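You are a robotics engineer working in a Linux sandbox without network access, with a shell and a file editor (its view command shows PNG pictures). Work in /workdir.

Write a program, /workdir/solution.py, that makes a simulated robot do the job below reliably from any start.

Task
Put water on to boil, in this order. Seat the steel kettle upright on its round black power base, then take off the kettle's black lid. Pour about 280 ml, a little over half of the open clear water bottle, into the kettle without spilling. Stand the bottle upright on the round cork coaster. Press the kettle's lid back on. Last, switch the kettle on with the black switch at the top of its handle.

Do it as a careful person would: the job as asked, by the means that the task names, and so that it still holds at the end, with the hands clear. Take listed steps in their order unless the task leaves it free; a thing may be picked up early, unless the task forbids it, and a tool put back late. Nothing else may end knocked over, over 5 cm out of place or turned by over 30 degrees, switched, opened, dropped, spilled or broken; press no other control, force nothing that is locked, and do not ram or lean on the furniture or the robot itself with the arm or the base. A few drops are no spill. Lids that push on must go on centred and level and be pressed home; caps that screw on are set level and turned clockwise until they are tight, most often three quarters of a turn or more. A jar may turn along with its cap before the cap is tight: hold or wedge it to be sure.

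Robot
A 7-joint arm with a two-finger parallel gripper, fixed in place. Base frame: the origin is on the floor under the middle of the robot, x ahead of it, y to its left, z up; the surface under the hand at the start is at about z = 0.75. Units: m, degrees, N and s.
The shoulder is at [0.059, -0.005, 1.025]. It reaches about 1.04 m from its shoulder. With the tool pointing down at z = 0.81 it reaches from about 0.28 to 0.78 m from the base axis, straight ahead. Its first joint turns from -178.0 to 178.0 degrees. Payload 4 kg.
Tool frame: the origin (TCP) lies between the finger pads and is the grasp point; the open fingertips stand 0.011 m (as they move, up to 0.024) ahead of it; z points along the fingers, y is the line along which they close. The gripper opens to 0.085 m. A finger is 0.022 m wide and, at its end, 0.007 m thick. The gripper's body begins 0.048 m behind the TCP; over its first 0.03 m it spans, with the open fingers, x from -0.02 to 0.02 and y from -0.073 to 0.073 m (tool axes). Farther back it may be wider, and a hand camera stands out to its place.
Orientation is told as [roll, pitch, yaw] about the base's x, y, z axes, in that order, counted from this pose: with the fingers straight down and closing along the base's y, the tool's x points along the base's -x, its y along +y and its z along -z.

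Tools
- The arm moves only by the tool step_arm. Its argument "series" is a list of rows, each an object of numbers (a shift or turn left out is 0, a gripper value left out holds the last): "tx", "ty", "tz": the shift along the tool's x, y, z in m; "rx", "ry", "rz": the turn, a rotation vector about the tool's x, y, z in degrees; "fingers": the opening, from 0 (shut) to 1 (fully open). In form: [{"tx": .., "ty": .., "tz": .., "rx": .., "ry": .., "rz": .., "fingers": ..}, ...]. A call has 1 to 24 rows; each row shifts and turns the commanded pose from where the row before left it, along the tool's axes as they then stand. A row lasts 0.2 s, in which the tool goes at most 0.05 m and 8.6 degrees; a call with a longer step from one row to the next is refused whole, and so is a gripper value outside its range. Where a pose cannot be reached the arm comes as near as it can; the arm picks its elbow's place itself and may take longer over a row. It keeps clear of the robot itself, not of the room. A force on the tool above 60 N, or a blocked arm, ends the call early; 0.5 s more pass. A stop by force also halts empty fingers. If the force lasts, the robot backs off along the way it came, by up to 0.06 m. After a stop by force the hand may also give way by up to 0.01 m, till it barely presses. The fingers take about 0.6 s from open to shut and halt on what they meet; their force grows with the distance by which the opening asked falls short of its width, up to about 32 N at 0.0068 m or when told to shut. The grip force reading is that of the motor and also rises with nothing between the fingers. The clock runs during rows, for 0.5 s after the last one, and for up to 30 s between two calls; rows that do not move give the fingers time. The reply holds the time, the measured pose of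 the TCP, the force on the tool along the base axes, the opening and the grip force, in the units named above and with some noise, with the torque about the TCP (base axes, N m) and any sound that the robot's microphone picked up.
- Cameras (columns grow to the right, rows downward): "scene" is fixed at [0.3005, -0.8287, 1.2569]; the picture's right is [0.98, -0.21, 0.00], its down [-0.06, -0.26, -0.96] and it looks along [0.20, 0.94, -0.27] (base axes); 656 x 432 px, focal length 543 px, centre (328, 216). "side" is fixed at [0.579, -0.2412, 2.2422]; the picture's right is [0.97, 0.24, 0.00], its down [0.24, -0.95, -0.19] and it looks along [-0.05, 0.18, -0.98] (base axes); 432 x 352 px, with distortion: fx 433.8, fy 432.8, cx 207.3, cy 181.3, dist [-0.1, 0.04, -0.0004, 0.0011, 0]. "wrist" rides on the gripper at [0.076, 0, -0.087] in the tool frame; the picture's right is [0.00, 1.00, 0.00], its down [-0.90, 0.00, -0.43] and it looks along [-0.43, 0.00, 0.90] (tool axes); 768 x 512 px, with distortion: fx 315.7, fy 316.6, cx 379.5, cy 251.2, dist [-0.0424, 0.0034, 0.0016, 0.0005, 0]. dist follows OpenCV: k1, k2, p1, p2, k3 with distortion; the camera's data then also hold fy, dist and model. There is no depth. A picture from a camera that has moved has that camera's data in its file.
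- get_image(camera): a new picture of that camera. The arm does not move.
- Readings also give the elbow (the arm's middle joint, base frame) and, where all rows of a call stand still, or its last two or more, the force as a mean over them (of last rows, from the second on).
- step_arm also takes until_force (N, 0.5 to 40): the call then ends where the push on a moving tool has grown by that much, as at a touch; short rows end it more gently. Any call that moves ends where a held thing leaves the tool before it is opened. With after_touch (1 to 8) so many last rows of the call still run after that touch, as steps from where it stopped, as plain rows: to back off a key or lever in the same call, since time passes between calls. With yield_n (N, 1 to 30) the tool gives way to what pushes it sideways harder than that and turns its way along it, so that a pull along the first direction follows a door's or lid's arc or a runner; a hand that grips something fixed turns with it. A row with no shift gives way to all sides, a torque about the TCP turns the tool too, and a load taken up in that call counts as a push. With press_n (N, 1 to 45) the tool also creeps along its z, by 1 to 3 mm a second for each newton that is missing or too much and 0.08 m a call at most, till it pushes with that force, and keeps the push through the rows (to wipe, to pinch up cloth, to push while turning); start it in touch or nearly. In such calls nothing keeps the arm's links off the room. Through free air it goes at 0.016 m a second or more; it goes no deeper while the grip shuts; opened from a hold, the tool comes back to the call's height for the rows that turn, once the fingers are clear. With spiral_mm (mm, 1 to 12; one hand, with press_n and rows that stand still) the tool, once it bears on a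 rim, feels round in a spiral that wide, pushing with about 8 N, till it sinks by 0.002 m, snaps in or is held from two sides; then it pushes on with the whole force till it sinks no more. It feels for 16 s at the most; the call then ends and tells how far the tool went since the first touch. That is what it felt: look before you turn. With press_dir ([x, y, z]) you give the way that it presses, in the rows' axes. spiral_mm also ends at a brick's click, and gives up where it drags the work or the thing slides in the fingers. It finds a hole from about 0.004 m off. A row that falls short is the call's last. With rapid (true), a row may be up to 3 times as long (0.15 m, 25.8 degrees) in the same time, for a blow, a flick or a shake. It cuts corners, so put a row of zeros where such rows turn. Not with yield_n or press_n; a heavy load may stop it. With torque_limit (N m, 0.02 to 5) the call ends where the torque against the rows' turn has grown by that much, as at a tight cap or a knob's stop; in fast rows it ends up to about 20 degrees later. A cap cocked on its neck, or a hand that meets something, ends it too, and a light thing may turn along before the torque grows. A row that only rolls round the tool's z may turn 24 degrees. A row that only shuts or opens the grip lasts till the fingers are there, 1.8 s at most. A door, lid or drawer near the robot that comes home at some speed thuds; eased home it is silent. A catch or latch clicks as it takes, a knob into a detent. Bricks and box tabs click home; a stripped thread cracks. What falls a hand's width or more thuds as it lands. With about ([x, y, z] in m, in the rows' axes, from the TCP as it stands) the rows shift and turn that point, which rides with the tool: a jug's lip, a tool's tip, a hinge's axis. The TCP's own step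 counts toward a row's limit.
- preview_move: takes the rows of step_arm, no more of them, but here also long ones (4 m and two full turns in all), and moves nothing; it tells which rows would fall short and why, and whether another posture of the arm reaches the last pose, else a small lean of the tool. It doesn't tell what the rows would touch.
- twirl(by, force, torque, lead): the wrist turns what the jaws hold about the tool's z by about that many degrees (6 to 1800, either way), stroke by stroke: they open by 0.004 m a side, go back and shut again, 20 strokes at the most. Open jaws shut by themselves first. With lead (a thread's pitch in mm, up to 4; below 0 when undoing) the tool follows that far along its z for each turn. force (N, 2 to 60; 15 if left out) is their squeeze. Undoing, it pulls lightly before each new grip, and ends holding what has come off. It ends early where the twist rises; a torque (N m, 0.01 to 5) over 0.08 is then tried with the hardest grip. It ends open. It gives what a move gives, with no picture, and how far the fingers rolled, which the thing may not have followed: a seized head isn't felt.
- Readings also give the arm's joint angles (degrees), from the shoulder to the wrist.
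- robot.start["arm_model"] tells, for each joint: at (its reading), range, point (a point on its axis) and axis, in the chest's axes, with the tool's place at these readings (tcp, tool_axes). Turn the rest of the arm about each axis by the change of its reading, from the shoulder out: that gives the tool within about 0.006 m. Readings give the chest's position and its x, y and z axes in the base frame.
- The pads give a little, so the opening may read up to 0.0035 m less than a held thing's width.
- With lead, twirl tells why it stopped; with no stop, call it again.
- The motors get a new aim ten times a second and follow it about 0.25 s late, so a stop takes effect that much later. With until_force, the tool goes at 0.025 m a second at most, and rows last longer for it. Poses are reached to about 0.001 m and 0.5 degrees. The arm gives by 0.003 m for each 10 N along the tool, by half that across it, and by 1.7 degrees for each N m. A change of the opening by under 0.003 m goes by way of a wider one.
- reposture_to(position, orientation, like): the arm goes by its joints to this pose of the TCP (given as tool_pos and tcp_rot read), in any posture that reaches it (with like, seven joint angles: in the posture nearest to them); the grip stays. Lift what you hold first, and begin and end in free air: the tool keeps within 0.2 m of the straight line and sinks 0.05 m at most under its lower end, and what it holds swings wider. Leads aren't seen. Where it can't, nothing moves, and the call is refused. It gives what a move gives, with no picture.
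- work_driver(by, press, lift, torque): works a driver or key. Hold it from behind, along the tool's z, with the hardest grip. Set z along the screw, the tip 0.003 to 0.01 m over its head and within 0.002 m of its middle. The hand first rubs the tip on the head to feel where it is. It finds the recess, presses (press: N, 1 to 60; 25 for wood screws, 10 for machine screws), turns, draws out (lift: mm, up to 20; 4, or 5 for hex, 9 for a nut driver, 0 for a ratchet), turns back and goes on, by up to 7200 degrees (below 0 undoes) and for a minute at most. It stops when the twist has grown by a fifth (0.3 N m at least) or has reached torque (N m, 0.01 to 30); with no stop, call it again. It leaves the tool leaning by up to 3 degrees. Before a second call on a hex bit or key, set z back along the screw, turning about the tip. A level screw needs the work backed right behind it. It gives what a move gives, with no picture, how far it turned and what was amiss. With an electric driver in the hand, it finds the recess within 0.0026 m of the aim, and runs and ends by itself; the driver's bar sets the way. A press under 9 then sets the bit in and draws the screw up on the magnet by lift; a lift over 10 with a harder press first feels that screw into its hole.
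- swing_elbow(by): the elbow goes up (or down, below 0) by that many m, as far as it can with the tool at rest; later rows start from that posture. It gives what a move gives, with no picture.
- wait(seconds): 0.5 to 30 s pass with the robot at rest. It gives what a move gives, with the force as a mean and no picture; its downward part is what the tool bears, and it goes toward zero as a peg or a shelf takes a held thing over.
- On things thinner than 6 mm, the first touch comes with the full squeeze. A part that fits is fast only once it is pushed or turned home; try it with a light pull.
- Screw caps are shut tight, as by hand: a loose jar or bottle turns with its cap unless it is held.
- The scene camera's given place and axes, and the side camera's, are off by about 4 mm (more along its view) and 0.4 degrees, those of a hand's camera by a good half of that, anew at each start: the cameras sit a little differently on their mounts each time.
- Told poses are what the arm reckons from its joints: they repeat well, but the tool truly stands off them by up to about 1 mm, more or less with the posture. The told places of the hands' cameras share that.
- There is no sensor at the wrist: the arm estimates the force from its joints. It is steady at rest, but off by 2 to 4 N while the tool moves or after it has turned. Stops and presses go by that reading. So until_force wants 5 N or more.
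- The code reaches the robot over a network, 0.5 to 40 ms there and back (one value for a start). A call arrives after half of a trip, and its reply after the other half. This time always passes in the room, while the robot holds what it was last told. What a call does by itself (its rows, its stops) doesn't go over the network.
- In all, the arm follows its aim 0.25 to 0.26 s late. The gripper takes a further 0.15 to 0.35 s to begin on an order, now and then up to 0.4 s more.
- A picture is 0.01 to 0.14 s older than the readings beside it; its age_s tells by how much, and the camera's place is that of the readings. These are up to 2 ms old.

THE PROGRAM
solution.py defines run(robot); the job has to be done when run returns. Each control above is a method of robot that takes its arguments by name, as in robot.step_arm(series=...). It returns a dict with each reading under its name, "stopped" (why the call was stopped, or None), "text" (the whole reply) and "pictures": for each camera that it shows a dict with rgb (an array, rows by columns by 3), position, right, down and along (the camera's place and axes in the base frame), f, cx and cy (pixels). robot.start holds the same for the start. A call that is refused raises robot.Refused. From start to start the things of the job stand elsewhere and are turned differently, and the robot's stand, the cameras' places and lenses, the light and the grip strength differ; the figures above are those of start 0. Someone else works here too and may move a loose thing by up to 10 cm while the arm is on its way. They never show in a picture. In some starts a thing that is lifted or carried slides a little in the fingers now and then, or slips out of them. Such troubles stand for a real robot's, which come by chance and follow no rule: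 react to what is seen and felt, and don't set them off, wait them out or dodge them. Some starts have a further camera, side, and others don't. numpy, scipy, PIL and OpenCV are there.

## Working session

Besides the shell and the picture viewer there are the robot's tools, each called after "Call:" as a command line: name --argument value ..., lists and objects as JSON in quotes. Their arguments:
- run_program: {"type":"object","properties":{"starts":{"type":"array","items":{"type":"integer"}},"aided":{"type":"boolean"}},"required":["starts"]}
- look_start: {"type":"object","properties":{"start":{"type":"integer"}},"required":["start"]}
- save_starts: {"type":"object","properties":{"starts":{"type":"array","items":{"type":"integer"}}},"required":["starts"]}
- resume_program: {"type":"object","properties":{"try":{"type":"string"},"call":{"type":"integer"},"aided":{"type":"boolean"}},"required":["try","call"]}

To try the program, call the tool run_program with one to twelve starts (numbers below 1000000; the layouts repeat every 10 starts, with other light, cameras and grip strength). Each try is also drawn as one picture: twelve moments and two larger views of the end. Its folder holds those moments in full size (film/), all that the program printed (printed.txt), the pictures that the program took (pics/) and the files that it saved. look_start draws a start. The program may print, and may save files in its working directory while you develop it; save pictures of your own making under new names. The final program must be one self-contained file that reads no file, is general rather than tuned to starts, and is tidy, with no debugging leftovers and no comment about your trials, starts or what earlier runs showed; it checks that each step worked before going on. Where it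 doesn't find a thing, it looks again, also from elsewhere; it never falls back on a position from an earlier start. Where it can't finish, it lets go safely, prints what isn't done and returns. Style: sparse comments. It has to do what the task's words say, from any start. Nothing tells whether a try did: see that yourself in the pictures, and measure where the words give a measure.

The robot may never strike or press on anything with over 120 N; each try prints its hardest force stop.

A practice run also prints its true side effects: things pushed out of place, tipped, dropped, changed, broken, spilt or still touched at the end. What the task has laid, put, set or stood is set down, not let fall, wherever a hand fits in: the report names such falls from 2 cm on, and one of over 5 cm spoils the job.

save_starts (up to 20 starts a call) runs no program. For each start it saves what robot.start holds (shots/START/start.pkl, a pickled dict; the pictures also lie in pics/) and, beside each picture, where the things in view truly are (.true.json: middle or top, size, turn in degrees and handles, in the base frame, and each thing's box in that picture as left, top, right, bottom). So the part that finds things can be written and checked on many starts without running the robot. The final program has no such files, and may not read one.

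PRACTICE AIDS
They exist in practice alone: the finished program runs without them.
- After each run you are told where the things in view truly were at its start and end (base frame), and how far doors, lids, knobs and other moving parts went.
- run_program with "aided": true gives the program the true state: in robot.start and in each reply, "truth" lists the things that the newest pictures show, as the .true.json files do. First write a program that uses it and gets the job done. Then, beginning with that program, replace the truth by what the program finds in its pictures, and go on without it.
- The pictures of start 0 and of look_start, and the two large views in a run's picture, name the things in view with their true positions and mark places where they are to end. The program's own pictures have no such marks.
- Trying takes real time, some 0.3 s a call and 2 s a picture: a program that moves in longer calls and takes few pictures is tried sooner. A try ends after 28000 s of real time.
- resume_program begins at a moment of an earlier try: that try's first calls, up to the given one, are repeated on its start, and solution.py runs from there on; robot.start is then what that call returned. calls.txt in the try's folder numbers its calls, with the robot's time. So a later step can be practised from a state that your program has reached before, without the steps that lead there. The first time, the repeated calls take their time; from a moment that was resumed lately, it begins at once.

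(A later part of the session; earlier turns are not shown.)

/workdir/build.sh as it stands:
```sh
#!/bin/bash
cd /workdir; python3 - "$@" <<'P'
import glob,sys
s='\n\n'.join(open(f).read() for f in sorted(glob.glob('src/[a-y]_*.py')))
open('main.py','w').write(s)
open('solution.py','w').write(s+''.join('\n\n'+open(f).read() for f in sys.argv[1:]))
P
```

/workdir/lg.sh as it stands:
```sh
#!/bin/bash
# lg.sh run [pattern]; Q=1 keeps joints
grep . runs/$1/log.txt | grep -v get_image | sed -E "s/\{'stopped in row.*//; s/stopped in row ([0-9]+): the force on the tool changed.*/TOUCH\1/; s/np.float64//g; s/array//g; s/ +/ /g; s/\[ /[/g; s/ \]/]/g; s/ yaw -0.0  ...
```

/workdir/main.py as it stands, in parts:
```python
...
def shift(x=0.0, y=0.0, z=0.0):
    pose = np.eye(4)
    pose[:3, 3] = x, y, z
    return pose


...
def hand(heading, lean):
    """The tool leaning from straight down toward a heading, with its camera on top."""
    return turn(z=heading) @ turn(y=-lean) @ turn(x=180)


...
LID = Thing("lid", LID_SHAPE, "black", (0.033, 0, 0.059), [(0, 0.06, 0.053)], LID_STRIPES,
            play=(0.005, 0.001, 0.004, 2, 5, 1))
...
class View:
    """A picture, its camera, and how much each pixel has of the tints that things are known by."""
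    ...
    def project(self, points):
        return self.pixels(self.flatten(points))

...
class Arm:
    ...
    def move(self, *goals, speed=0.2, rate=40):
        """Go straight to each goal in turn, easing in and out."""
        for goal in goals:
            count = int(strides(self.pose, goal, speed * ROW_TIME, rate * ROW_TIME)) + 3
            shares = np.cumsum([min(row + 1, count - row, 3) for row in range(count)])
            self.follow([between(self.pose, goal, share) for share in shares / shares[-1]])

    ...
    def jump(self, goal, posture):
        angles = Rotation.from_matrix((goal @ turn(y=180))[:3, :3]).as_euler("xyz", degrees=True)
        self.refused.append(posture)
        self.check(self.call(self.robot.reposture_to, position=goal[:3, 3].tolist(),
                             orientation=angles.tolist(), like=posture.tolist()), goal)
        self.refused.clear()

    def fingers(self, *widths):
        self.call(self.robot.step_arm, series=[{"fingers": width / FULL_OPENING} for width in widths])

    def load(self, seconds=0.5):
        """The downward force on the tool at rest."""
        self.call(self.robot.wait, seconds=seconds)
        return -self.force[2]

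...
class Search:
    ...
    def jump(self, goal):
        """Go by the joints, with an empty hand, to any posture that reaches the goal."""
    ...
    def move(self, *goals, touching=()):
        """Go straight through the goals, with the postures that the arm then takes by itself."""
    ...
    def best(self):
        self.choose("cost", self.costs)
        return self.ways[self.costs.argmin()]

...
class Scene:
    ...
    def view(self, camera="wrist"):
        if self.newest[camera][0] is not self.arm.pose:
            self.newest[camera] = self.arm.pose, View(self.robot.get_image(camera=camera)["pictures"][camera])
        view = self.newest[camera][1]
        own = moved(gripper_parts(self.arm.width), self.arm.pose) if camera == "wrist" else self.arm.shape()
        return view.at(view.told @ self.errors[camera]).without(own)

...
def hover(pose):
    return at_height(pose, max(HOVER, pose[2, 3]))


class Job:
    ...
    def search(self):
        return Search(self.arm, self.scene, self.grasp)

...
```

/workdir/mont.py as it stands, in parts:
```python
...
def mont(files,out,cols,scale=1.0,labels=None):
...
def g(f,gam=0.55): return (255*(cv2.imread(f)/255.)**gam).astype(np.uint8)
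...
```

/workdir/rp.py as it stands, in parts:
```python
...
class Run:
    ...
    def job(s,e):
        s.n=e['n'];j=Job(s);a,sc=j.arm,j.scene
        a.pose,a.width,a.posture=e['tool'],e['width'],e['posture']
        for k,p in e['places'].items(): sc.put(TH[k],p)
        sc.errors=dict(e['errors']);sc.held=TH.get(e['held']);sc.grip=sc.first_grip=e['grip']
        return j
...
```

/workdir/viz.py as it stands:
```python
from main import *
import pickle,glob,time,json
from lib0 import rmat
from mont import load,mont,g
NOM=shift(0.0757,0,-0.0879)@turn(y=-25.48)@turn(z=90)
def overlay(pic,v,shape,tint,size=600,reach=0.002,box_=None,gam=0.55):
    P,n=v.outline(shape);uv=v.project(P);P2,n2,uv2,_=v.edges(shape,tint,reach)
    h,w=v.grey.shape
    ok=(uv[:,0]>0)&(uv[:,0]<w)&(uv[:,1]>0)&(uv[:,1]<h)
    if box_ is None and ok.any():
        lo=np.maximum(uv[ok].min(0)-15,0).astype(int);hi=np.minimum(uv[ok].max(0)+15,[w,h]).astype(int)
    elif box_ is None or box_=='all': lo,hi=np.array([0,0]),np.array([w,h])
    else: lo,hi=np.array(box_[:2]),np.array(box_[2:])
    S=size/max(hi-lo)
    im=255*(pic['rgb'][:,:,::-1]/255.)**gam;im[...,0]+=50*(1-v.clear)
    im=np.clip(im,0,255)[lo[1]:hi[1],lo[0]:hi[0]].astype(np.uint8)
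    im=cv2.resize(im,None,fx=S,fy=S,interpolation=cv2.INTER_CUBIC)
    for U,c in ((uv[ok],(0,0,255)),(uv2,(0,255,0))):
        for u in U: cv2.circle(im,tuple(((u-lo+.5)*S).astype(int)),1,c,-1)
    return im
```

Call:
run_program --starts '[200,201,202,203,204,205,206,207,208,209]'

```text
start 200: the program ran to its end; ended at 307 s after 198 calls; force stops 0; side effects: none; picture: runs/030_start200/film.png
truly, at the start (base frame, m): steel kettle middle [0.661, 0.225, 0.839], turned 20.0 degrees; kettle base top [0.557, 0.003, 0.763], turned -155.0 degrees; water bottle middle [0.695, -0.211, 0.854], turned -24.0 degrees; coaster top [0.39, -0.017, 0.756], turned 99.0 degrees; kettle switch middle [0.723, 0.248, 0.93], turned to 0.0 degrees (shut 0.0, open 14.0)
truly, at the end (base frame, m): steel kettle middle [0.576, -0.017, 0.852], turned -45.0 degrees; water bottle middle [0.389, -0.011, 0.86], turned 51.0 degrees; coaster top [0.39, -0.017, 0.756], turned 99.0 degrees; kettle switch middle [0.623, -0.064, 0.939], turned to 14.0 degrees (shut 0.0, open 14.0); kettle lid middle [0.558, 0.0, 0.925], turned -45.0 degrees; kettle base middle [0.557, 0.003, 0.761], turned -78.0 degrees; kettle cord middle [0.775, -0.094, 0.772]; bottle cap middle [0.59, -0.21, 0.757], turned -90.0 degrees; coaster middle [0.39, -0.017, 0.753], turned 99.0 degrees; mug middle [0.515, -0.35, 0.797], turned -125.0 degrees
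truly, parts that move: kettle switch turns from 0 (shut) to 14 (open) degrees: 0 at the start, 0 to 14 on the way, 14 at the end
The water's level does not show; the amount is judged by the bottle's tilt.

start 201: the program ran to its end; ended at 286 s after 182 calls; force stops 0; side effects: none; picture: runs/030_start201/film.png
truly, at the start (base frame, m): steel kettle middle [0.557, 0.095, 0.839], turned 148.0 degrees; kettle base top [0.833, 0.102, 0.763], turned 167.0 degrees; water bottle middle [0.689, -0.306, 0.854], turned -54.0 degrees; coaster top [0.296, 0.047, 0.756], turned -152.0 degrees; kettle switch middle [0.501, 0.13, 0.93], turned to 0.0 degrees (shut 0.0, open 14.0)
truly, at the end (base frame, m): steel kettle middle [0.809, 0.107, 0.852], turned 165.0 degrees; water bottle middle [0.289, 0.045, 0.86], turned 52.0 degrees; coaster top [0.296, 0.047, 0.756], turned -152.0 degrees; kettle switch middle [0.745, 0.124, 0.939], turned to 14.0 degrees (shut 0.0, open 14.0); kettle lid middle [0.833, 0.1, 0.925], turned 165.0 degrees; kettle base middle [0.833, 0.102, 0.761], turned -116.0 degrees; white curtain middle [0.999, 0.086, 1.351], its own corners [[0.984, 0.437, 0.752], [1.069, -0.299, 0.751], [1.021, -0.213, 1.964], [0.979, 0.399, 1.965]], 5% lying open; kettle cord middle [0.918, -0.035, 0.76]; white tray middle [0.726, 0.429, 0.758], turned -88.0 degrees; face cloth middle [0.724, 0.442, 0.764], its own corners [[0.589, 0.396, 0.773], [0.591, 0.487, 0.773], [0.853, 0.486, 0.77], [0.85, 0.394, 0.767]], 36% lying open
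truly, parts that move: kettle switch turns from 0 (shut) to 14 (open) degrees: 0 at the start, 0 to 14 on the way, 14 at the end
About 272 ml are poured.

start 202: the program ran to its end; ended at 268 s after 172 calls; force stops 0; side effects: none; picture: runs/030_start202/film.png
truly, at the start (base frame, m): steel kettle middle [0.472, 0.077, 0.839], turned 51.0 degrees; kettle base top [0.654, 0.001, 0.763], turned 81.0 degrees; water bottle middle [0.73, -0.296, 0.854], turned 161.0 degrees; coaster top [0.296, -0.026, 0.756], turned -11.0 degrees; kettle switch middle [0.513, 0.129, 0.93], turned to 0.0 degrees (shut 0.0, open 14.0); kettle lid middle [0.456, 0.058, 0.912], turned 51.0 degrees; mug middle [0.515, -0.4, 0.797], turned -125.0 degrees
truly, at the end (base frame, m): steel kettle middle [0.661, 0.027, 0.852], turned 76.0 degrees; water bottle middle [0.297, -0.017, 0.86], turned 89.0 degrees; coaster top [0.296, -0.026, 0.756], turned -11.0 degrees; kettle switch middle [0.676, 0.091, 0.939], turned to 14.0 degrees (shut 0.0, open 14.0); kettle lid middle [0.655, 0.003, 0.925], turned 77.0 degrees; kettle base middle [0.654, 0.001, 0.761], turned 158.0 degrees; kettle cord middle [0.779, -0.033, 0.776]; white curtain middle [0.949, 0.036, 1.351], its own corners [[0.934, 0.387, 0.752], [1.019, -0.349, 0.751], [0.971, -0.262, 1.964], [0.929, 0.349, 1.965]], 5% lying open; white tray middle [0.676, 0.379, 0.758], turned -87.0 degrees; face cloth middle [0.674, 0.393, 0.764], its own corners [[0.539, 0.346, 0.773], [0.541, 0.437, 0.773], [0.803, 0.436, 0.77], [0.8, 0.344, 0.767]], 36% lying open
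truly, parts that move: kettle switch turns from 0 (shut) to 14 (open) degrees: 0 at the start, 0 to 14 on the way, 14 at the end; sundries drawer slides from 0 (shut) to 310 (open) mm: 0 at the start, 0 to 0 on the way, 0 at the end
About 298 ml are poured.

start 203: the program ran to its end; ended at 295 s after 196 calls; force stops 0; side effects: none; picture: runs/030_start203/film.png
truly, at the start (base frame, m): steel kettle middle [0.56, 0.127, 0.839], turned 90.0 degrees; kettle base top [0.714, 0.091, 0.763], turned 166.0 degrees; water bottle middle [0.645, -0.14, 0.854], turned -72.0 degrees; coaster top [0.442, -0.242, 0.756], turned -70.0 degrees; kettle switch middle [0.56, 0.193, 0.93], turned to 0.0 degrees (shut 0.0, open 14.0); coaster middle [0.442, -0.242, 0.753], turned -70.0 degrees
truly, at the end (base frame, m): steel kettle middle [0.69, 0.098, 0.852], turned 165.0 degrees; water bottle middle [0.44, -0.237, 0.86], turned -174.0 degrees; coaster top [0.442, -0.242, 0.756], turned -70.0 degrees; kettle switch middle [0.626, 0.115, 0.939], turned to 14.0 degrees (shut 0.0, open 14.0); kettle lid middle [0.714, 0.091, 0.925], turned 164.0 degrees; kettle base middle [0.714, 0.091, 0.761], turned -117.0 degrees; white tray middle [0.726, 0.379, 0.758], turned -88.0 degrees; kettle cord middle [0.84, -0.086, 0.769]; face cloth middle [0.724, 0.392, 0.764], its own corners [[0.589, 0.346, 0.773], [0.591, 0.437, 0.773], [0.853, 0.436, 0.77], [0.85, 0.344, 0.767]], 36% lying open
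truly, parts that move: kettle switch turns from 0 (shut) to 14 (open) degrees: 0 at the start, 0 to 14 on the way, 14 at the end; cutlery drawer slides from 0 (shut) to 310 (open) mm: 0 at the start, 0 to 0 on the way, 0 at the end
About 290 ml are poured.

start 204: the program ran to its end; ended at 267 s after 174 calls; force stops 0; side effects: none; picture: runs/030_start204/film.png
truly, at the start (base frame, m): steel kettle middle [0.644, 0.242, 0.839], turned 85.0 degrees; kettle base top [0.668, -0.015, 0.763], turned -20.0 degrees; water bottle middle [0.649, -0.271, 0.854], turned 173.0 degrees; coaster top [0.298, -0.078, 0.756], turned -96.0 degrees; kettle switch middle [0.65, 0.308, 0.93], turned to 0.0 degrees (shut 0.0, open 14.0)
truly, at the end (base frame, m): steel kettle middle [0.679, 0.01, 0.852], turned 60.0 degrees; water bottle middle [0.297, -0.071, 0.86], turned 121.0 degrees; coaster top [0.298, -0.078, 0.756], turned -96.0 degrees; kettle switch middle [0.712, 0.067, 0.939], turned to 14.0 degrees (shut 0.0, open 14.0); kettle lid middle [0.667, -0.011, 0.925], turned 59.0 degrees; kettle base middle [0.668, -0.015, 0.761], turned 57.0 degrees; kettle cord middle [0.856, 0.019, 0.76]; white curtain middle [0.949, 0.136, 1.351], its own corners [[0.934, 0.487, 0.752], [1.019, -0.249, 0.751], [0.971, -0.163, 1.964], [0.929, 0.449, 1.965]], 5% lying open; socket lead middle [0.975, -0.127, 0.865]; bottle cap middle [0.59, -0.16, 0.757], turned -90.0 degrees
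truly, parts that move: kettle switch turns from 0 (shut) to 14 (open) degrees: 0 at the start, 0 to 14 on the way, 14 at the end
About 302 ml are poured.

start 205: the program ran to its end; ended at 296 s after 186 calls; force stops 0; side effects: none; picture: runs/030_start205/film.png
truly, at the start (base frame, m): steel kettle middle [0.545, 0.243, 0.839], turned 151.0 degrees; kettle base top [0.805, -0.001, 0.763], turned 5.0 degrees; water bottle middle [0.771, -0.349, 0.854], turned 27.0 degrees; coaster top [0.389, -0.191, 0.756], turned -153.0 degrees; kettle switch middle [0.487, 0.275, 0.93], turned to 0.0 degrees (shut 0.0, open 14.0); kettle lid middle [0.567, 0.231, 0.912], turned 151.0 degrees
truly, at the end (base frame, m): steel kettle middle [0.777, 0.004, 0.852], turned 165.0 degrees; water bottle middle [0.39, -0.19, 0.86], turned -48.0 degrees; coaster top [0.389, -0.191, 0.756], turned -153.0 degrees; kettle switch middle [0.713, 0.021, 0.939], turned to 14.0 degrees (shut 0.0, open 14.0); kettle lid middle [0.801, -0.002, 0.925], turned 165.0 degrees; kettle base middle [0.805, -0.001, 0.761], turned 82.0 degrees; kettle cord middle [0.94, 0.017, 0.76]; bottle cap middle [0.64, -0.21, 0.757], turned -90.0 degrees; white curtain middle [0.999, 0.086, 1.351], its own corners [[0.984, 0.437, 0.752], [1.069, -0.299, 0.751], [1.021, -0.213, 1.964], [0.979, 0.399, 1.965]], 5% lying open
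truly, parts that move: kettle switch turns from 0 (shut) to 14 (open) degrees: 0 at the start, 0 to 14 on the way, 14 at the end
About 278 ml are poured.

start 206: the program ran to its end; ended at 293 s after 184 calls; force stops 0; side effects: none; picture: runs/030_start206/film.png
truly, at the start (base frame, m): steel kettle middle [0.51, 0.177, 0.839], turned 90.0 degrees; kettle base top [0.654, 0.196, 0.763], turned 150.0 degrees; water bottle middle [0.569, -0.049, 0.854], turned 132.0 degrees; coaster top [0.375, 0.012, 0.756], turned -155.0 degrees; kettle switch middle [0.51, 0.244, 0.93], turned to 0.0 degrees (shut 0.0, open 14.0); kettle lid middle [0.51, 0.152, 0.912], turned 90.0 degrees; coaster middle [0.375, 0.012, 0.753], turned -155.0 degrees
truly, at the end (base frame, m): steel kettle middle [0.628, 0.205, 0.852], turned 165.0 degrees; water bottle middle [0.374, 0.012, 0.86], turned 103.0 degrees; coaster top [0.375, 0.012, 0.756], turned -155.0 degrees; kettle switch middle [0.565, 0.222, 0.939], turned to 14.0 degrees (shut 0.0, open 14.0); kettle lid middle [0.653, 0.198, 0.925], turned 165.0 degrees; kettle base middle [0.654, 0.196, 0.761], turned -133.0 degrees; white tray middle [0.676, 0.429, 0.758], turned -87.0 degrees; face cloth middle [0.674, 0.443, 0.764], its own corners [[0.539, 0.396, 0.773], [0.541, 0.487, 0.773], [0.803, 0.486, 0.77], [0.8, 0.394, 0.767]], 36% lying open; coaster middle [0.375, 0.012, 0.753], turned -155.0 degrees; kettle cord middle [0.773, -0.004, 0.776]
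truly, parts that move: kettle switch turns from 0 (shut) to 14 (open) degrees: 0 at the start, 0 to 14 on the way, 14 at the end; cutlery drawer slides from 0 (shut) to 310 (open) mm: 0 at the start, 0 to 0 on the way, 0 at the end
About 263 ml are poured.

start 207: the program ran to its end; ended at 300 s after 187 calls; force stops 0; side effects: none; picture: runs/030_start207/film.png
truly, at the start (base frame, m): steel kettle middle [0.47, 0.264, 0.839], turned 40.0 degrees; kettle base top [0.744, 0.02, 0.763], turned 99.0 degrees; water bottle middle [0.664, -0.299, 0.854], turned -86.0 degrees; coaster top [0.313, -0.086, 0.756], turned -166.0 degrees; kettle switch middle [0.521, 0.307, 0.93], turned to 0.0 degrees (shut 0.0, open 14.0); mug middle [0.515, -0.3, 0.797], turned -125.0 degrees; coaster middle [0.313, -0.086, 0.753], turned -166.0 degrees
truly, at the end (base frame, m): steel kettle middle [0.762, 0.0, 0.852], turned -46.0 degrees; water bottle middle [0.315, -0.085, 0.86], turned -105.0 degrees; coaster top [0.313, -0.085, 0.756], turned -166.0 degrees; kettle switch middle [0.808, -0.047, 0.939], turned to 14.0 degrees (shut 0.0, open 14.0); kettle lid middle [0.745, 0.018, 0.925], turned -46.0 degrees; kettle cord middle [0.834, -0.011, 0.76]; kettle base middle [0.744, 0.02, 0.761], turned 176.0 degrees; white curtain middle [0.949, 0.136, 1.351], its own corners [[0.934, 0.487, 0.752], [1.019, -0.249, 0.751], [0.971, -0.163, 1.964], [0.929, 0.449, 1.965]], 5% lying open; bottle cap middle [0.59, -0.16, 0.757], turned -90.0 degrees
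truly, parts that move: kettle switch turns from 0 (shut) to 14 (open) degrees: 0 at the start, 0 to 14 on the way, 14 at the end
About 287 ml are poured.

start 208: the program ran to its end; ended at 336 s after 227 calls; force stops 0; side effects: none; picture: runs/030_start208/film.png
truly, at the start (base frame, m): steel kettle middle [0.616, 0.09, 0.839], turned 149.0 degrees; kettle base top [0.806, -0.034, 0.763], turned 10.0 degrees; water bottle middle [0.541, -0.118, 0.854], turned -108.0 degrees; coaster top [0.353, -0.279, 0.756], turned 153.0 degrees; kettle switch middle [0.56, 0.124, 0.93], turned to 0.0 degrees (shut 0.0, open 14.0); coaster middle [0.353, -0.279, 0.753], turned 153.0 degrees; mug middle [0.515, -0.4, 0.797], turned -125.0 degrees
truly, at the end (base frame, m): steel kettle middle [0.781, -0.047, 0.852], turned -150.0 degrees; water bottle middle [0.354, -0.273, 0.86], turned -120.0 degrees; coaster top [0.353, -0.28, 0.756], turned 154.0 degrees; kettle switch middle [0.724, -0.08, 0.939], turned to 14.0 degrees (shut 0.0, open 14.0); kettle lid middle [0.803, -0.035, 0.925], turned -150.0 degrees; kettle base middle [0.806, -0.034, 0.761], turned 87.0 degrees; socket lead middle [0.975, -0.227, 0.865]; kettle cord middle [0.916, -0.023, 0.76]; bottle cap middle [0.59, -0.26, 0.757], turned -90.0 degrees; white curtain middle [0.949, 0.036, 1.351], its own corners [[0.934, 0.387, 0.752], [1.019, -0.349, 0.751], [0.971, -0.263, 1.964], [0.929, 0.349, 1.965]], 5% lying open
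truly, parts that move: kettle switch turns from 0 (shut) to 14 (open) degrees: 0 at the start, 0 to 14 on the way, 14 at the end; cutlery drawer slides from 0 (shut) to 310 (open) mm: 0 at the start, 0 to 0 on the way, 0 at the end; sundries drawer slides from 0 (shut) to 310 (open) mm: 0 at the start, 0 to 0 on the way, 0 at the end
The water's level does not show; the amount is judged by the bottle's tilt.
Setback: the arm stopped: stopped in row 9: the held thing left the tool; the commanded pose is now the measured one.

start 209: the program ran to its end; ended at 271 s after 177 calls; force stops 0; side effects: none; picture: runs/030_start209/film.png
truly, at the start (base frame, m): steel kettle middle [0.602, 0.217, 0.839], turned 93.0 degrees; kettle base top [0.754, -0.004, 0.763], turned 105.0 degrees; water bottle middle [0.75, -0.208, 0.854], turned -138.0 degrees; coaster top [0.301, -0.099, 0.756], turned -84.0 degrees; kettle switch middle [0.598, 0.283, 0.93], turned to 0.0 degrees (shut 0.0, open 14.0); kettle lid middle [0.603, 0.192, 0.912], turned 93.0 degrees
truly, at the end (base frame, m): steel kettle middle [0.732, 0.009, 0.852], turned 151.0 degrees; water bottle middle [0.306, -0.101, 0.86], turned 132.0 degrees; coaster top [0.301, -0.099, 0.756], turned -84.0 degrees; kettle switch middle [0.674, 0.042, 0.939], turned to 14.0 degrees (shut 0.0, open 14.0); kettle lid middle [0.754, -0.003, 0.925], turned 151.0 degrees; kettle base middle [0.754, -0.004, 0.761], turned -178.0 degrees; kettle cord middle [0.821, 0.016, 0.765]; bottle cap middle [0.59, -0.16, 0.757], turned -90.0 degrees; white curtain middle [0.949, 0.136, 1.351], its own corners [[0.934, 0.487, 0.752], [1.019, -0.249, 0.751], [0.971, -0.162, 1.964], [0.929, 0.449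, 1.965]], 5% lying open
truly, parts that move: kettle switch turns from 0 (shut) to 14 (open) degrees: 0 at the start, 0 to 14 on the way, 14 at the end; cutlery drawer slides from 0 (shut) to 310 (open) mm: 0 at the start, 0 to 0 on the way, 0 at the end; sundries drawer slides from 0 (shut) to 310 (open) mm: 0 at the start, 0 to 0 on the way, 0 at the end
About 276 ml are poured.
```

```bash
cd /workdir && cp solution.py sol_030.py && ./lg.sh 029_start139 | sed -n '/#44 /,/== pour/p' | cut -c1-140; ls runs/029_start139/pics | sed -n '20,70p' | tr '\n' ' '; grep -h '!!' runs/*/log.txt | grep -E 'bottle|coaster|base' | cut -c1-130 | head -20; cat rp.py sh.py
```

```text
021_scene.png 022_side.json 022_side.png 024_wrist.json 024_wrist.png 025_scene.json 025_scene.png 026_side.json 026_side.png 028_wrist.json 028_wrist.png 037_wrist.json 037_wrist.png 039_wrist.json 039_wrist.png 042_wrist.json 042_wrist.png 046_wrist.json 046_wrist.png 048_wrist.json 048_wrist.png 053_wrist.json 053_wrist.png 055_wrist.json 055_wrist.png 059_wrist.json 059_wrist.png 061_wrist.json 061_wrist.png 069_wrist.json 069_wrist.png 070_scene.json 070_scene.png 071_side.json 071_side.png 073_wrist.json 073_wrist.png 075_wrist.json 075_wrist.png 078_wrist.json 078_wrist.png 081_wrist.json 081_wrist.png 082_scene.json 082_scene.png 083_side.json 083_side.png 085_wrist.json 085_wrist.png 086_scene.json 086_scene.png    !! water bottle moved [0.296 0.041 0.861] -> [0.295 0.037 0.86 ] tilt 0 yaw 53.0
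   !! water bottle moved [ 0.312 -0.08   0.861] -> [ 0.311 -0.076  0.86 ] tilt 0 yaw -140.0
   !! water bottle moved [0.626 0.194 0.856] -> [0.62  0.193 0.854] tilt 0 yaw -151.0
# offline replay of logged observations
from viz import *
import main,re,os,sys
np.set_printoptions(suppress=True,linewidth=180,precision=4)
TH={t.name:t for t in (KETTLE,OPEN_KETTLE,LID,BASE,COASTER,BOTTLE)}
class Run:
    Refused=ValueError
    def __init__(s,name):
        s.d='runs/'+name;s.name=name;s.log=[]
        with open(s.d+'/log.pkl','rb') as f:
            try:
                while 1: s.log.append(pickle.load(f))
            except EOFError: pass
        calls=[int(l.split()[0][1:]) for l in open(s.d+'/log.txt') if 'get_image' in l and l.strip().startswith('#')]
        fs=[f for f in sorted(glob.glob(s.d+'/pics/*.png')) if '/000_' not in f]
        s.files=dict(zip(calls,fs));n=int(name.split('start')[1])
        s.start=pickle.load(open(f'shots/{n if os.path.exists(f"shots/{n}") else n%10}/start.pkl','rb'))
        if os.path.exists(s.d+'/start.pkl'): s.start=pickle.load(open(s.d+'/start.pkl','rb'))
        s.start['pictures']={f[f.rindex('_')+1:-4]:load(f) for f in glob.glob(s.d+'/pics/000_*.png') or fs[:3]}
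    def near(s,n):
        lo=n
        while lo in s.files: lo-=1
        hi=n+1
        while hi in s.files: hi+=1
        out={s.files[i][s.files[i].rindex('_')+1:-4]:s.files[i] for i in range(lo+1,hi)}
        return out if n else {c:s.d+f'/pics/000_{c}.png' for c in s.start['pictures']}
    def get_image(s,camera):
        f=s.near(s.n).get(camera)
        p=load(f) if f else {**s.start['pictures'][camera],'position':np.array([0,0,-9.]),'along':np.array([0,0,-1.]),'right':np.array([1.,0,0]),'down':np.array([0,-1.,0])}
        return {'pictures':{camera:p}}
    def job(s,e):
        s.n=e['n'];j=Job(s);a,sc=j.arm,j.scene
        a.pose,a.width,a.posture=e['tool'],e['width'],e['posture']
        for k,p in e['places'].items(): sc.put(TH[k],p)
        sc.errors=dict(e['errors']);sc.held=TH.get(e['held']);sc.grip=sc.first_grip=e['grip']
        return j
    def pic(s,c='wrist'): return s.get_image(c)['pictures'][c]
def err(th,p,e):
    t=e['true'][th.name];c={BOTTLE:(0,0,.1045),LID:(.0024,0,.026)}.get(th,(0,0,0))
    return np.r_[(apply(p,c)-apply(t,c))*1000,wrap(yaw_of(p)-yaw_of(t)) if th.marks else 0].round(1)
# sh.py run:n:thing[:camera] ... overlays of the true pose
from rp import *
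ims=[]
for a in sys.argv[1:]:
    name,n,th,*c=a.split(':');r=Run(name);th=TH[th.replace('_',' ')];c=c[0] if c else 'wrist'
    e=[e for e in r.log if e['n']==int(n) and e['thing']==th.name][0];j=r.job(e)
    v=j.scene.view_of(th,c)
    ims.append(overlay(r.pic(c),v,moved(th.shape,e['true'][th.name]),th.tint,size=int(os.environ.get('S',560)),box_=None if os.environ.get('Z') else 'all'))
mont(ims,'v/a.png',int(os.environ.get('C',3)))
```

```bash
cd /workdir && grep -n '#4[0-9] \|#5[0-9] \|plan' runs/029_start139/log.txt | grep -v get_image | sed -n '5,24p' | cut -c1-190; cat viz.py; cat mont.py; ls runs/029_start139/pics/*wrist.png | tr '\n' ' ' | sed 's/runs.029_start139.pics.//g; s/_wrist.png//g'
```

```text
64: plan cost 4.16 of 5 cpu 0.0 {'posture': array([46,  2, 50, 79, -3, 85,  3])}
67: plan cost 2.13 of 1325 cpu 1.4 {'grasp': '180/22', 'posture': array([  6,  39,   0,  49,  13,  73, -36]), 'height': 0.865, 'spot': '[0.576 0.14  0.75 ] yaw 150.0 tilt 0.0'}
75:  #41 t74.1 step4 p[0.748  0.0018 0.9983] F[-1.5 -1.7  0.7] w0.0500/0 q[  6  42   1  58  13  62 -39] T[0.756 -0.006 0.925]/151/0  
76:  #42 t75.8 step6 p[ 0.7647 -0.0084  0.949 ] F[-1.  -2.7  0.1] w0.0500/0 q[  5  46   1  59  13  58 -38] T[0.756 -0.006 0.925]/151/0  
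77:  #43 t78.1 step6 p[ 0.7647 -0.0088  0.9496] F[-1.3 -1.8  0.3] w0.0264/26 q[  5  46   1  59  13  58 -38] T[0.756 -0.006 0.925]/151/0  
80:  #45 t80.8 step10 p[ 0.7642 -0.0087  1.0187] F[-1.4 -1.2 -1.2] w0.0264/25 q[  5  44   1  50  12  68 -36] T[0.756 -0.006 0.994]/151/0 pop 
83: plan cost 1.36 of 142 cpu 0.2 {'grasp': '180/22', 'height': 0.865, 'spot': '[0.66  0.224 0.75 ] yaw 150.0 tilt 0.0'}
84:  #47 t82.2 step3 p[ 0.7641 -0.0088  1.0188] F[-1.8 -0.6 -1.4] w0.0264/24 q[  5  44   1  51  12  67 -36] T[0.756 -0.006 0.994]/151/1  
85:  #48 t83.9 step6 p[0.7272 0.0734 1.0197] F[-0.9 -1.2 -1. ] w0.0264/25 q[ 14  40   2  58  14  66 -45] T[0.719 0.077 0.995]/151/1  
88:  #50 t86.3 step8 p[0.6639 0.2209 1.0177] F[-0.6 -2.8 -0.7] w0.0264/24 q[ 31  39   4  60  17  70 -62] T[0.656 0.224 0.993]/150/1  
91:  #52 t88.9 step12 p[0.6623 0.2202 0.8812] F[-1.1 -1.8 -2. ] w0.0000/20 q[ 31  45   5  74  20  51 -69] T[0.826 0.186 0.774]/15/170 thud stopped in row 10: the held thing left the tool; th
94:  #53 t91.0 step6 p[0.6636 0.2205 0.883 ] F[-1.1 -1.4 -0.6] w0.0500/0 q[ 31  45   5  74  20  51 -69] T[0.826 0.184 0.773]/14/172  
95:  #54 t93.1 step8 p[0.6405 0.2334 0.9484] F[-2.  -2.4 -1.5] w0.0500/0 q[ 34  40   4  72  19  59 -68] T[0.826 0.184 0.773]/14/172  
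96:  #55 t95.4 step9 p[0.6402 0.2336 1.0696] F[-1.5 -2.2 -1.9] w0.0500/0 q[ 33  36   4  56  17  78 -62] T[0.826 0.184 0.773]/14/172  
98: plan cost 0.16 of 6 cpu 0.0 {'posture': array([23, -7,  0, 95,  3, 57, -5])}
99:  #56 t99.1 repo0 p[0.4736 0.1609 1.2006] F[-0.7 -0.8 -0.7] w0.0500/0 q[21 -6 -2 94  2 57 -4] T[0.826 0.184 0.773]/14/172  
104: plan cost 0.12 of 8 cpu 0.0 {'posture': array([-14,  15,   0,  71,  -1,  59,   2])}
107: plan cost 0.03 of 9 cpu 0.0 {'posture': array([-1, 15,  0, 71,  0, 59,  0])}
110: plan cost 0.04 of 8 cpu 0.0 {'posture': array([13, 15,  0, 71,  1, 59, -2])}
117: plan cost 0.07 of 7 cpu 0.0 {'posture': array([-1, -7,  0, 95,  0, 57,  0])}
from main import *
import pickle,glob,time,json
from lib0 import rmat
from mont import load,mont,g
NOM=shift(0.0757,0,-0.0879)@turn(y=-25.48)@turn(z=90)
def overlay(pic,v,shape,tint,size=600,reach=0.002,box_=None,gam=0.55):
    P,n=v.outline(shape);uv=v.project(P);P2,n2,uv2,_=v.edges(shape,tint,reach)
    h,w=v.grey.shape
    ok=(uv[:,0]>0)&(uv[:,0]<w)&(uv[:,1]>0)&(uv[:,1]<h)
    if box_ is None and ok.any():
        lo=np.maximum(uv[ok].min(0)-15,0).astype(int);hi=np.minimum(uv[ok].max(0)+15,[w,h]).astype(int)
    elif box_ is None or box_=='all': lo,hi=np.array([0,0]),np.array([w,h])
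    else: lo,hi=np.array(box_[:2]),np.array(box_[2:])
    S=size/max(hi-lo)
    im=255*(pic['rgb'][:,:,::-1]/255.)**gam;im[...,0]+=50*(1-v.clear)
    im=np.clip(im,0,255)[lo[1]:hi[1],lo[0]:hi[0]].astype(np.uint8)
    im=cv2.resize(im,None,fx=S,fy=S,interpolation=cv2.INTER_CUBIC)
    for U,c in ((uv[ok],(0,0,255)),(uv2,(0,255,0))):
        for u in U: cv2.circle(im,tuple(((u-lo+.5)*S).astype(int)),1,c,-1)
    return im
import sys,cv2,numpy as np
def mont(files,out,cols,scale=1.0,labels=None):
    ims=[cv2.imread(f) if isinstance(f,str) else f for f in files]
    ims=[cv2.resize(i,None,fx=scale,fy=scale,interpolation=cv2.INTER_AREA if scale<1 else cv2.INTER_CUBIC) for i in ims]
    h=max(i.shape[0] for i in ims);w=max(i.shape[1] for i in ims)
    rows=(len(ims)+cols-1)//cols
    M=np.zeros((rows*h,cols*w,3),np.uint8)
    for k,i in enumerate(ims):
        r,c=divmod(k,cols);M[r*h:r*h+i.shape[0],c*w:c*w+i.shape[1]]=i
        if labels: cv2.putText(M,str(labels[k]),(c*w+4,r*h+16),0,0.55,(0,255,255),1)
    cv2.imwrite(out,M)
import glob,json
def g(f,gam=0.55): return (255*(cv2.imread(f)/255.)**gam).astype(np.uint8)
def load(f):
    d=json.load(open(f[:-4]+'.json'))
    for k in ('position','right','down','along','dist'):
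        if k in d: d[k]=np.array(d[k],float)
    d['rgb']=cv2.imread(f)[:,:,::-1].copy(); return d
from lib0 import *
def rect(cam,o,u,v,ur,vr,res=0.0003,gam=0.5,grid=0.01):
    a=np.arange(ur[0],ur[1],res);b=np.arange(vr[1],vr[0],-res)
    P=np.asarray(o)+a[None,:,None]*u+b[:,None,None]*v
    uv=project(cam,P).astype(np.float32)
    im=cv2.remap(cam['rgb'][:,:,::-1],uv[...,0],uv[...,1],cv2.INTER_CUBIC)
    im=(255*(im/255.)**gam).astype(np.uint8);ov=im.copy()
    if grid:
      for k in range(int(np.ceil(ur[0]/grid)),int(ur[1]/grid)+1):
        x=int(round((k*grid-ur[0])/res));cv2.line(ov,(x,0),(x,9999),(0,255,255),1)
        if k%2==0:
            for t in (im,ov): cv2.putText(t,str(round(k*grid*1000)),(x+1,12),0,0.4,(0,0,255),1)
      for k in range(int(np.ceil(vr[0]/grid)),int(vr[1]/grid)+1):
        y=int(round((vr[1]-k*grid)/res));cv2.line(ov,(0,y),(9999,y),(0,255,255),1)
        if k%2==0:
            for t in (im,ov): cv2.putText(t,str(round(k*grid*1000)),(1,y-1),0,0.4,(0,0,255),1)
    return cv2.addWeighted(im,0.75,ov,0.25,0)
000 003 007 009 014 017 020 024 028 037 039 042 046 048 053 055 059 061 069 073 075 078 081 085 089 093 097 101 103 106 109 113 117 121 125 129 131 136 138 142 145 152 157 160 164 168 180 184 186 190 195 199 204 208 212 217 221 226 230 234 239 243 248 252 256 261 265 270 274 278 283 287 292 296 301 305 309 314 318 323 327 332 336 341 345 350 354 359 363 368 372 377 381 385 390 394 399 403 408 412 416 421 425 429 434 438 443 447 452 456 460 465 469 474 478 482 487 491 495 
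```

```bash
cd /workdir && python3 -c "
from mont import *
d='runs/029_start139/pics/'
mont([g(d+f) for f in ('069_wrist.png','190_wrist.png','195_wrist.png','070_scene.png')],'v/a.png',2,0.8)"
```

```text
(no output)
```

View /workdir/v/a.png

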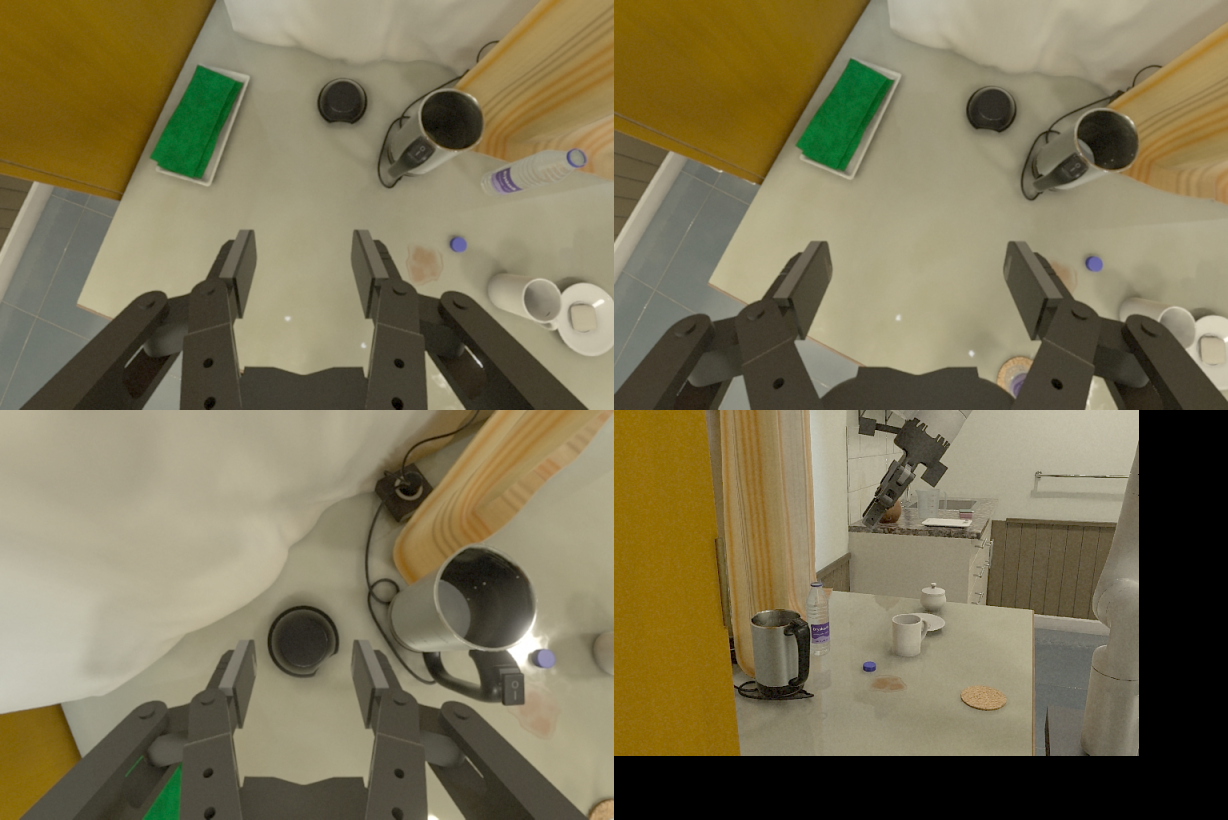

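```bash
cd /workdir && cat > t36.py <<'E'
from viz import *
import sys
def close(run,c,lo=0,n=3):
    L=[]
    for f in sorted(glob.glob(f'runs/{run}/pics/*wrist.json')):
        if int(f.split('/')[-1][:3])<lo: continue
        d=json.load(open(f));p=np.array(d['position']);r=np.array(c)-p
        if r@d['along']/np.linalg.norm(r)>.75: L.append((np.linalg.norm(r),f[:-5]+'.png',p))
    L.sort(key=lambda x:x[0]);out=[]
    for l in L:
        if all(np.linalg.norm(l[2]-o[2])>.04 for o in out): out.append(l)
    return out[:n]
if __name__=='__main__':
  ims=[]
  for run,c,lo in (('029_start139',(.826,.184,.773),60),('025_start121',None,0)):
    if c is None:
        import re
        l=[l for l in open(f'runs/{run}/log.txt') if re.search(r'/17[0-3] ',l)]
        c=[float(x) for x in re.search(r'T\[([^]]*)\]',l[-1]).group(1).split()];lo=int(l[0].split()[0][1:]);print(l[0],l[-1])
    for r,f,p in close(run,c,lo):
        pic=load(f);v=View(pic);u=v.project(np.array([c]))[0];h=int(.085*v.focal[0]/r)
        print(f,round(r,3),p)
        im=cv2.getRectSubPix(g(f,.4),(2*h,2*h),tuple(u));ims.append(cv2.resize(im,(420,420),interpolation=cv2.INTER_CUBIC))
  mont(ims,'v/a.png',3)
E
python3 t36.py
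```

```text
runs/029_start139/pics/061_wrist.png 0.378 [0.6974 0.2026 1.1277]
runs/029_start139/pics/359_wrist.png 0.413 [0.807  0.1941 1.1854]
runs/029_start139/pics/157_wrist.png 0.451 [ 0.7451 -0.1295  1.0869]
  #13 t252.5 step1 p[ 0.613  -0.0263  1.0097] F[-1.4 -0.3  0.5] w0.0853/0 q[ -7  24 -16  88  24  53 -48] T[0.735 -0.078 0.774]/-21/171 thud 
   #13 t252.5 step1 p[ 0.613  -0.0263  1.0097] F[-1.4 -0.3  0.5] w0.0853/0 q[ -7  24 -16  88  24  53 -48] T[0.735 -0.078 0.774]/-21/171 thud 

runs/025_start121/pics/179_wrist.png 0.14 [ 0.7452 -0.0458  0.9096]
runs/025_start121/pics/181_wrist.png 0.208 [ 0.7454 -0.0455  0.9796]
runs/025_start121/pics/187_wrist.png 0.358 [ 0.6456 -0.0454  1.1192]
```

View /workdir/v/a.png

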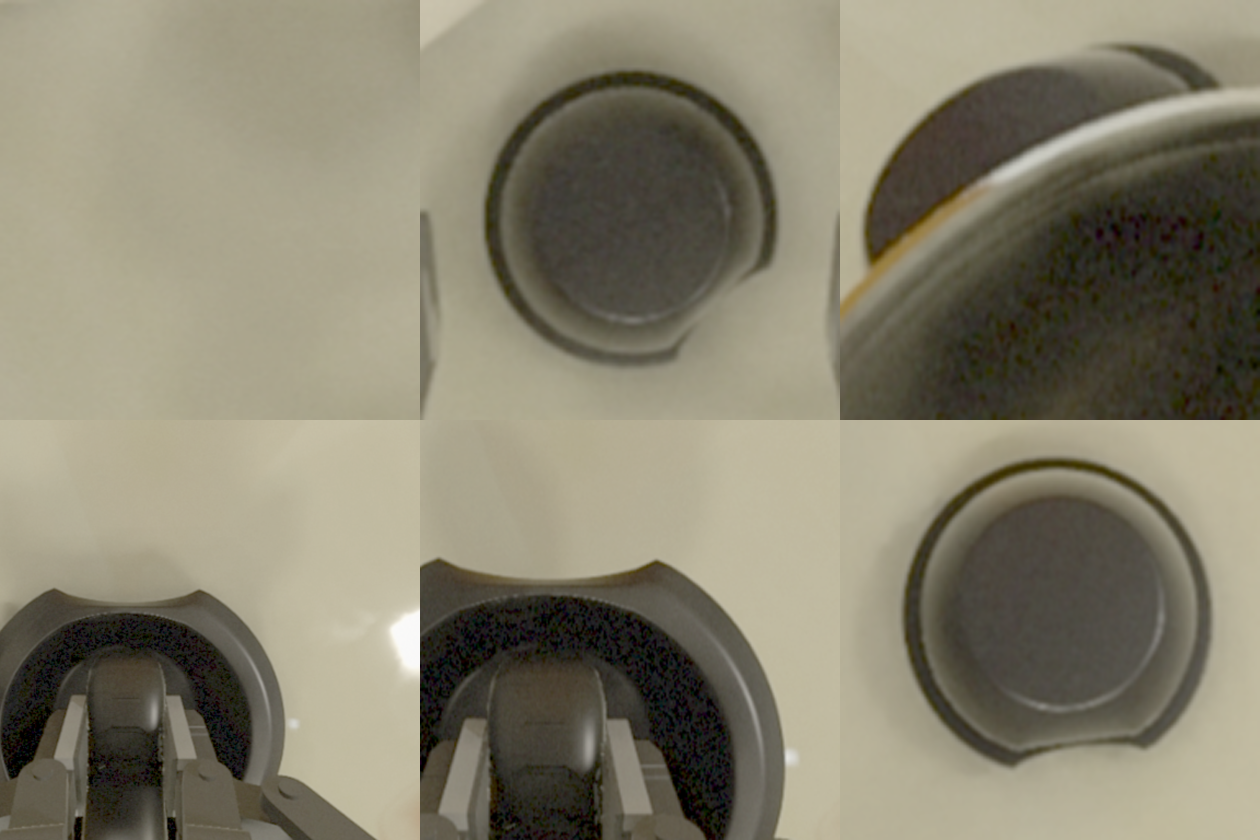

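```bash
cd /workdir && sed -n '52,60p' runs/029_start139/calls.txt | cut -c1-100; cat > e5.py <<'E'
def exp(job, robot):
    arm, sc = job.arm, job.scene
    job.grasp = sc.held = None
    del sc.places[LID]
    c = shift(.826, .184, .773); sc.used.append(c[:2, 3])
    arm.fingers(.085)
    for head, lean, back in ((0, 20, .13), (0, 45, .13), (0, 65, .15), (-25, 65, .15)):
        pose = c @ shift(z=.03) @ hand(head, lean) @ shift(z=-back)
        if lean == 20:
            s = job.search(); s.jump(lambda way: hover(pose)); arm.jump(hover(pose), s.best().posture)
        arm.move(pose); sc.view()
E
python3 mkexp.py 029_start139 55 e5.py
```

```text
52 88.9 s step_arm
53 91.0 s step_arm
54 93.1 s step_arm
55 95.4 s step_arm
56 99.1 s reposture_to
57 99.1 s get_image
58 99.4 s get_image
59 99.4 s get_image
60 102.5 s reposture_to
```

Call:
resume_program --try "029_start139" --call 55 --aided true

```text
start 139: the program ran to its end; ended at 111 s after 14 calls; force stops 0; side effects: none; picture: runs/031_start139/film.png
truly, at the start (base frame, m): steel kettle middle [0.602, 0.217, 0.839], turned 93.0 degrees; kettle base top [0.754, -0.004, 0.763], turned 105.0 degrees; water bottle middle [0.75, -0.208, 0.854], turned -138.0 degrees; coaster top [0.301, -0.099, 0.756], turned -85.0 degrees; kettle switch middle [0.598, 0.283, 0.93], turned to 0.0 degrees (shut 0.0, open 14.0)
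truly, at the end (base frame, m): steel kettle middle [0.734, 0.006, 0.852], turned 151.0 degrees; water bottle middle [0.75, -0.208, 0.854], turned -138.0 degrees; coaster top [0.301, -0.099, 0.756], turned -85.0 degrees; kettle switch middle [0.676, 0.038, 0.943], turned to -0.0 degrees (shut 0.0, open 14.0); kettle lid middle [0.794, 0.108, 0.773], turned -42.0 degrees; white tray middle [0.676, 0.479, 0.758], turned -88.0 degrees; face cloth middle [0.674, 0.492, 0.764], its own corners [[0.539, 0.446, 0.773], [0.541, 0.537, 0.773], [0.803, 0.536, 0.77], [0.8, 0.444, 0.767]], 36% lying open; kettle base middle [0.754, -0.004, 0.761], turned -178.0 degrees; kettle cord middle [0.821, 0.015, 0.765]; bottle cap middle [0.59, -0.16, 0.757], turned -90.0 degrees
truly, parts that move: kettle switch turns from 0 (shut) to 14 (open) degrees: 0 at the start, 0 to 0 on the way, -0 at the end
END t 111.2 calls 14 switch -0.0
```

```bash
cd /workdir && ls runs/031_start139/pics | grep png | tr '\n' ' '; ./lg.sh 031_start139 | tail -4; cat > t37.py <<'E'
from viz import *
import sys
run=sys.argv[1];c=eval(sys.argv[2]);ims=[]
for f in sorted(glob.glob(f'runs/{run}/pics/*wrist.png'))[-int(sys.argv[3]):]:
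    pic=load(f);v=View(pic);r=np.linalg.norm(pic['position']-c);u=v.project(np.array([c]))[0];h=int(.095*v.focal[0]/r)
    im=cv2.getRectSubPix(g(f,.4),(2*h,2*h),tuple(u));ims.append(cv2.resize(im,(330,330),interpolation=cv2.INTER_CUBIC))
mont(ims,'v/a.png',4)
E
python3 t37.py 031_start139 .794,.108,.773 4
```

```text
072_scene.png 073_wrist.png 074_side.png 079_wrist.png 081_wrist.png 083_wrist.png 085_wrist.png  #9 t107.6 step6 p[.7334 .1832 .8954] F[.5 -1.4 -.5] w0.0852/0 
 #11 t109.2 step5 p[.6903 .1847 .8664] F[1.6 -.6 -.3] w0.0852/0 
 #13 t111.2 step6 p[.7019 .2426 .8657] F[2.3 -1.5 2.2] w0.0852/0 
END t 111.2 calls 14 switch -.0
```

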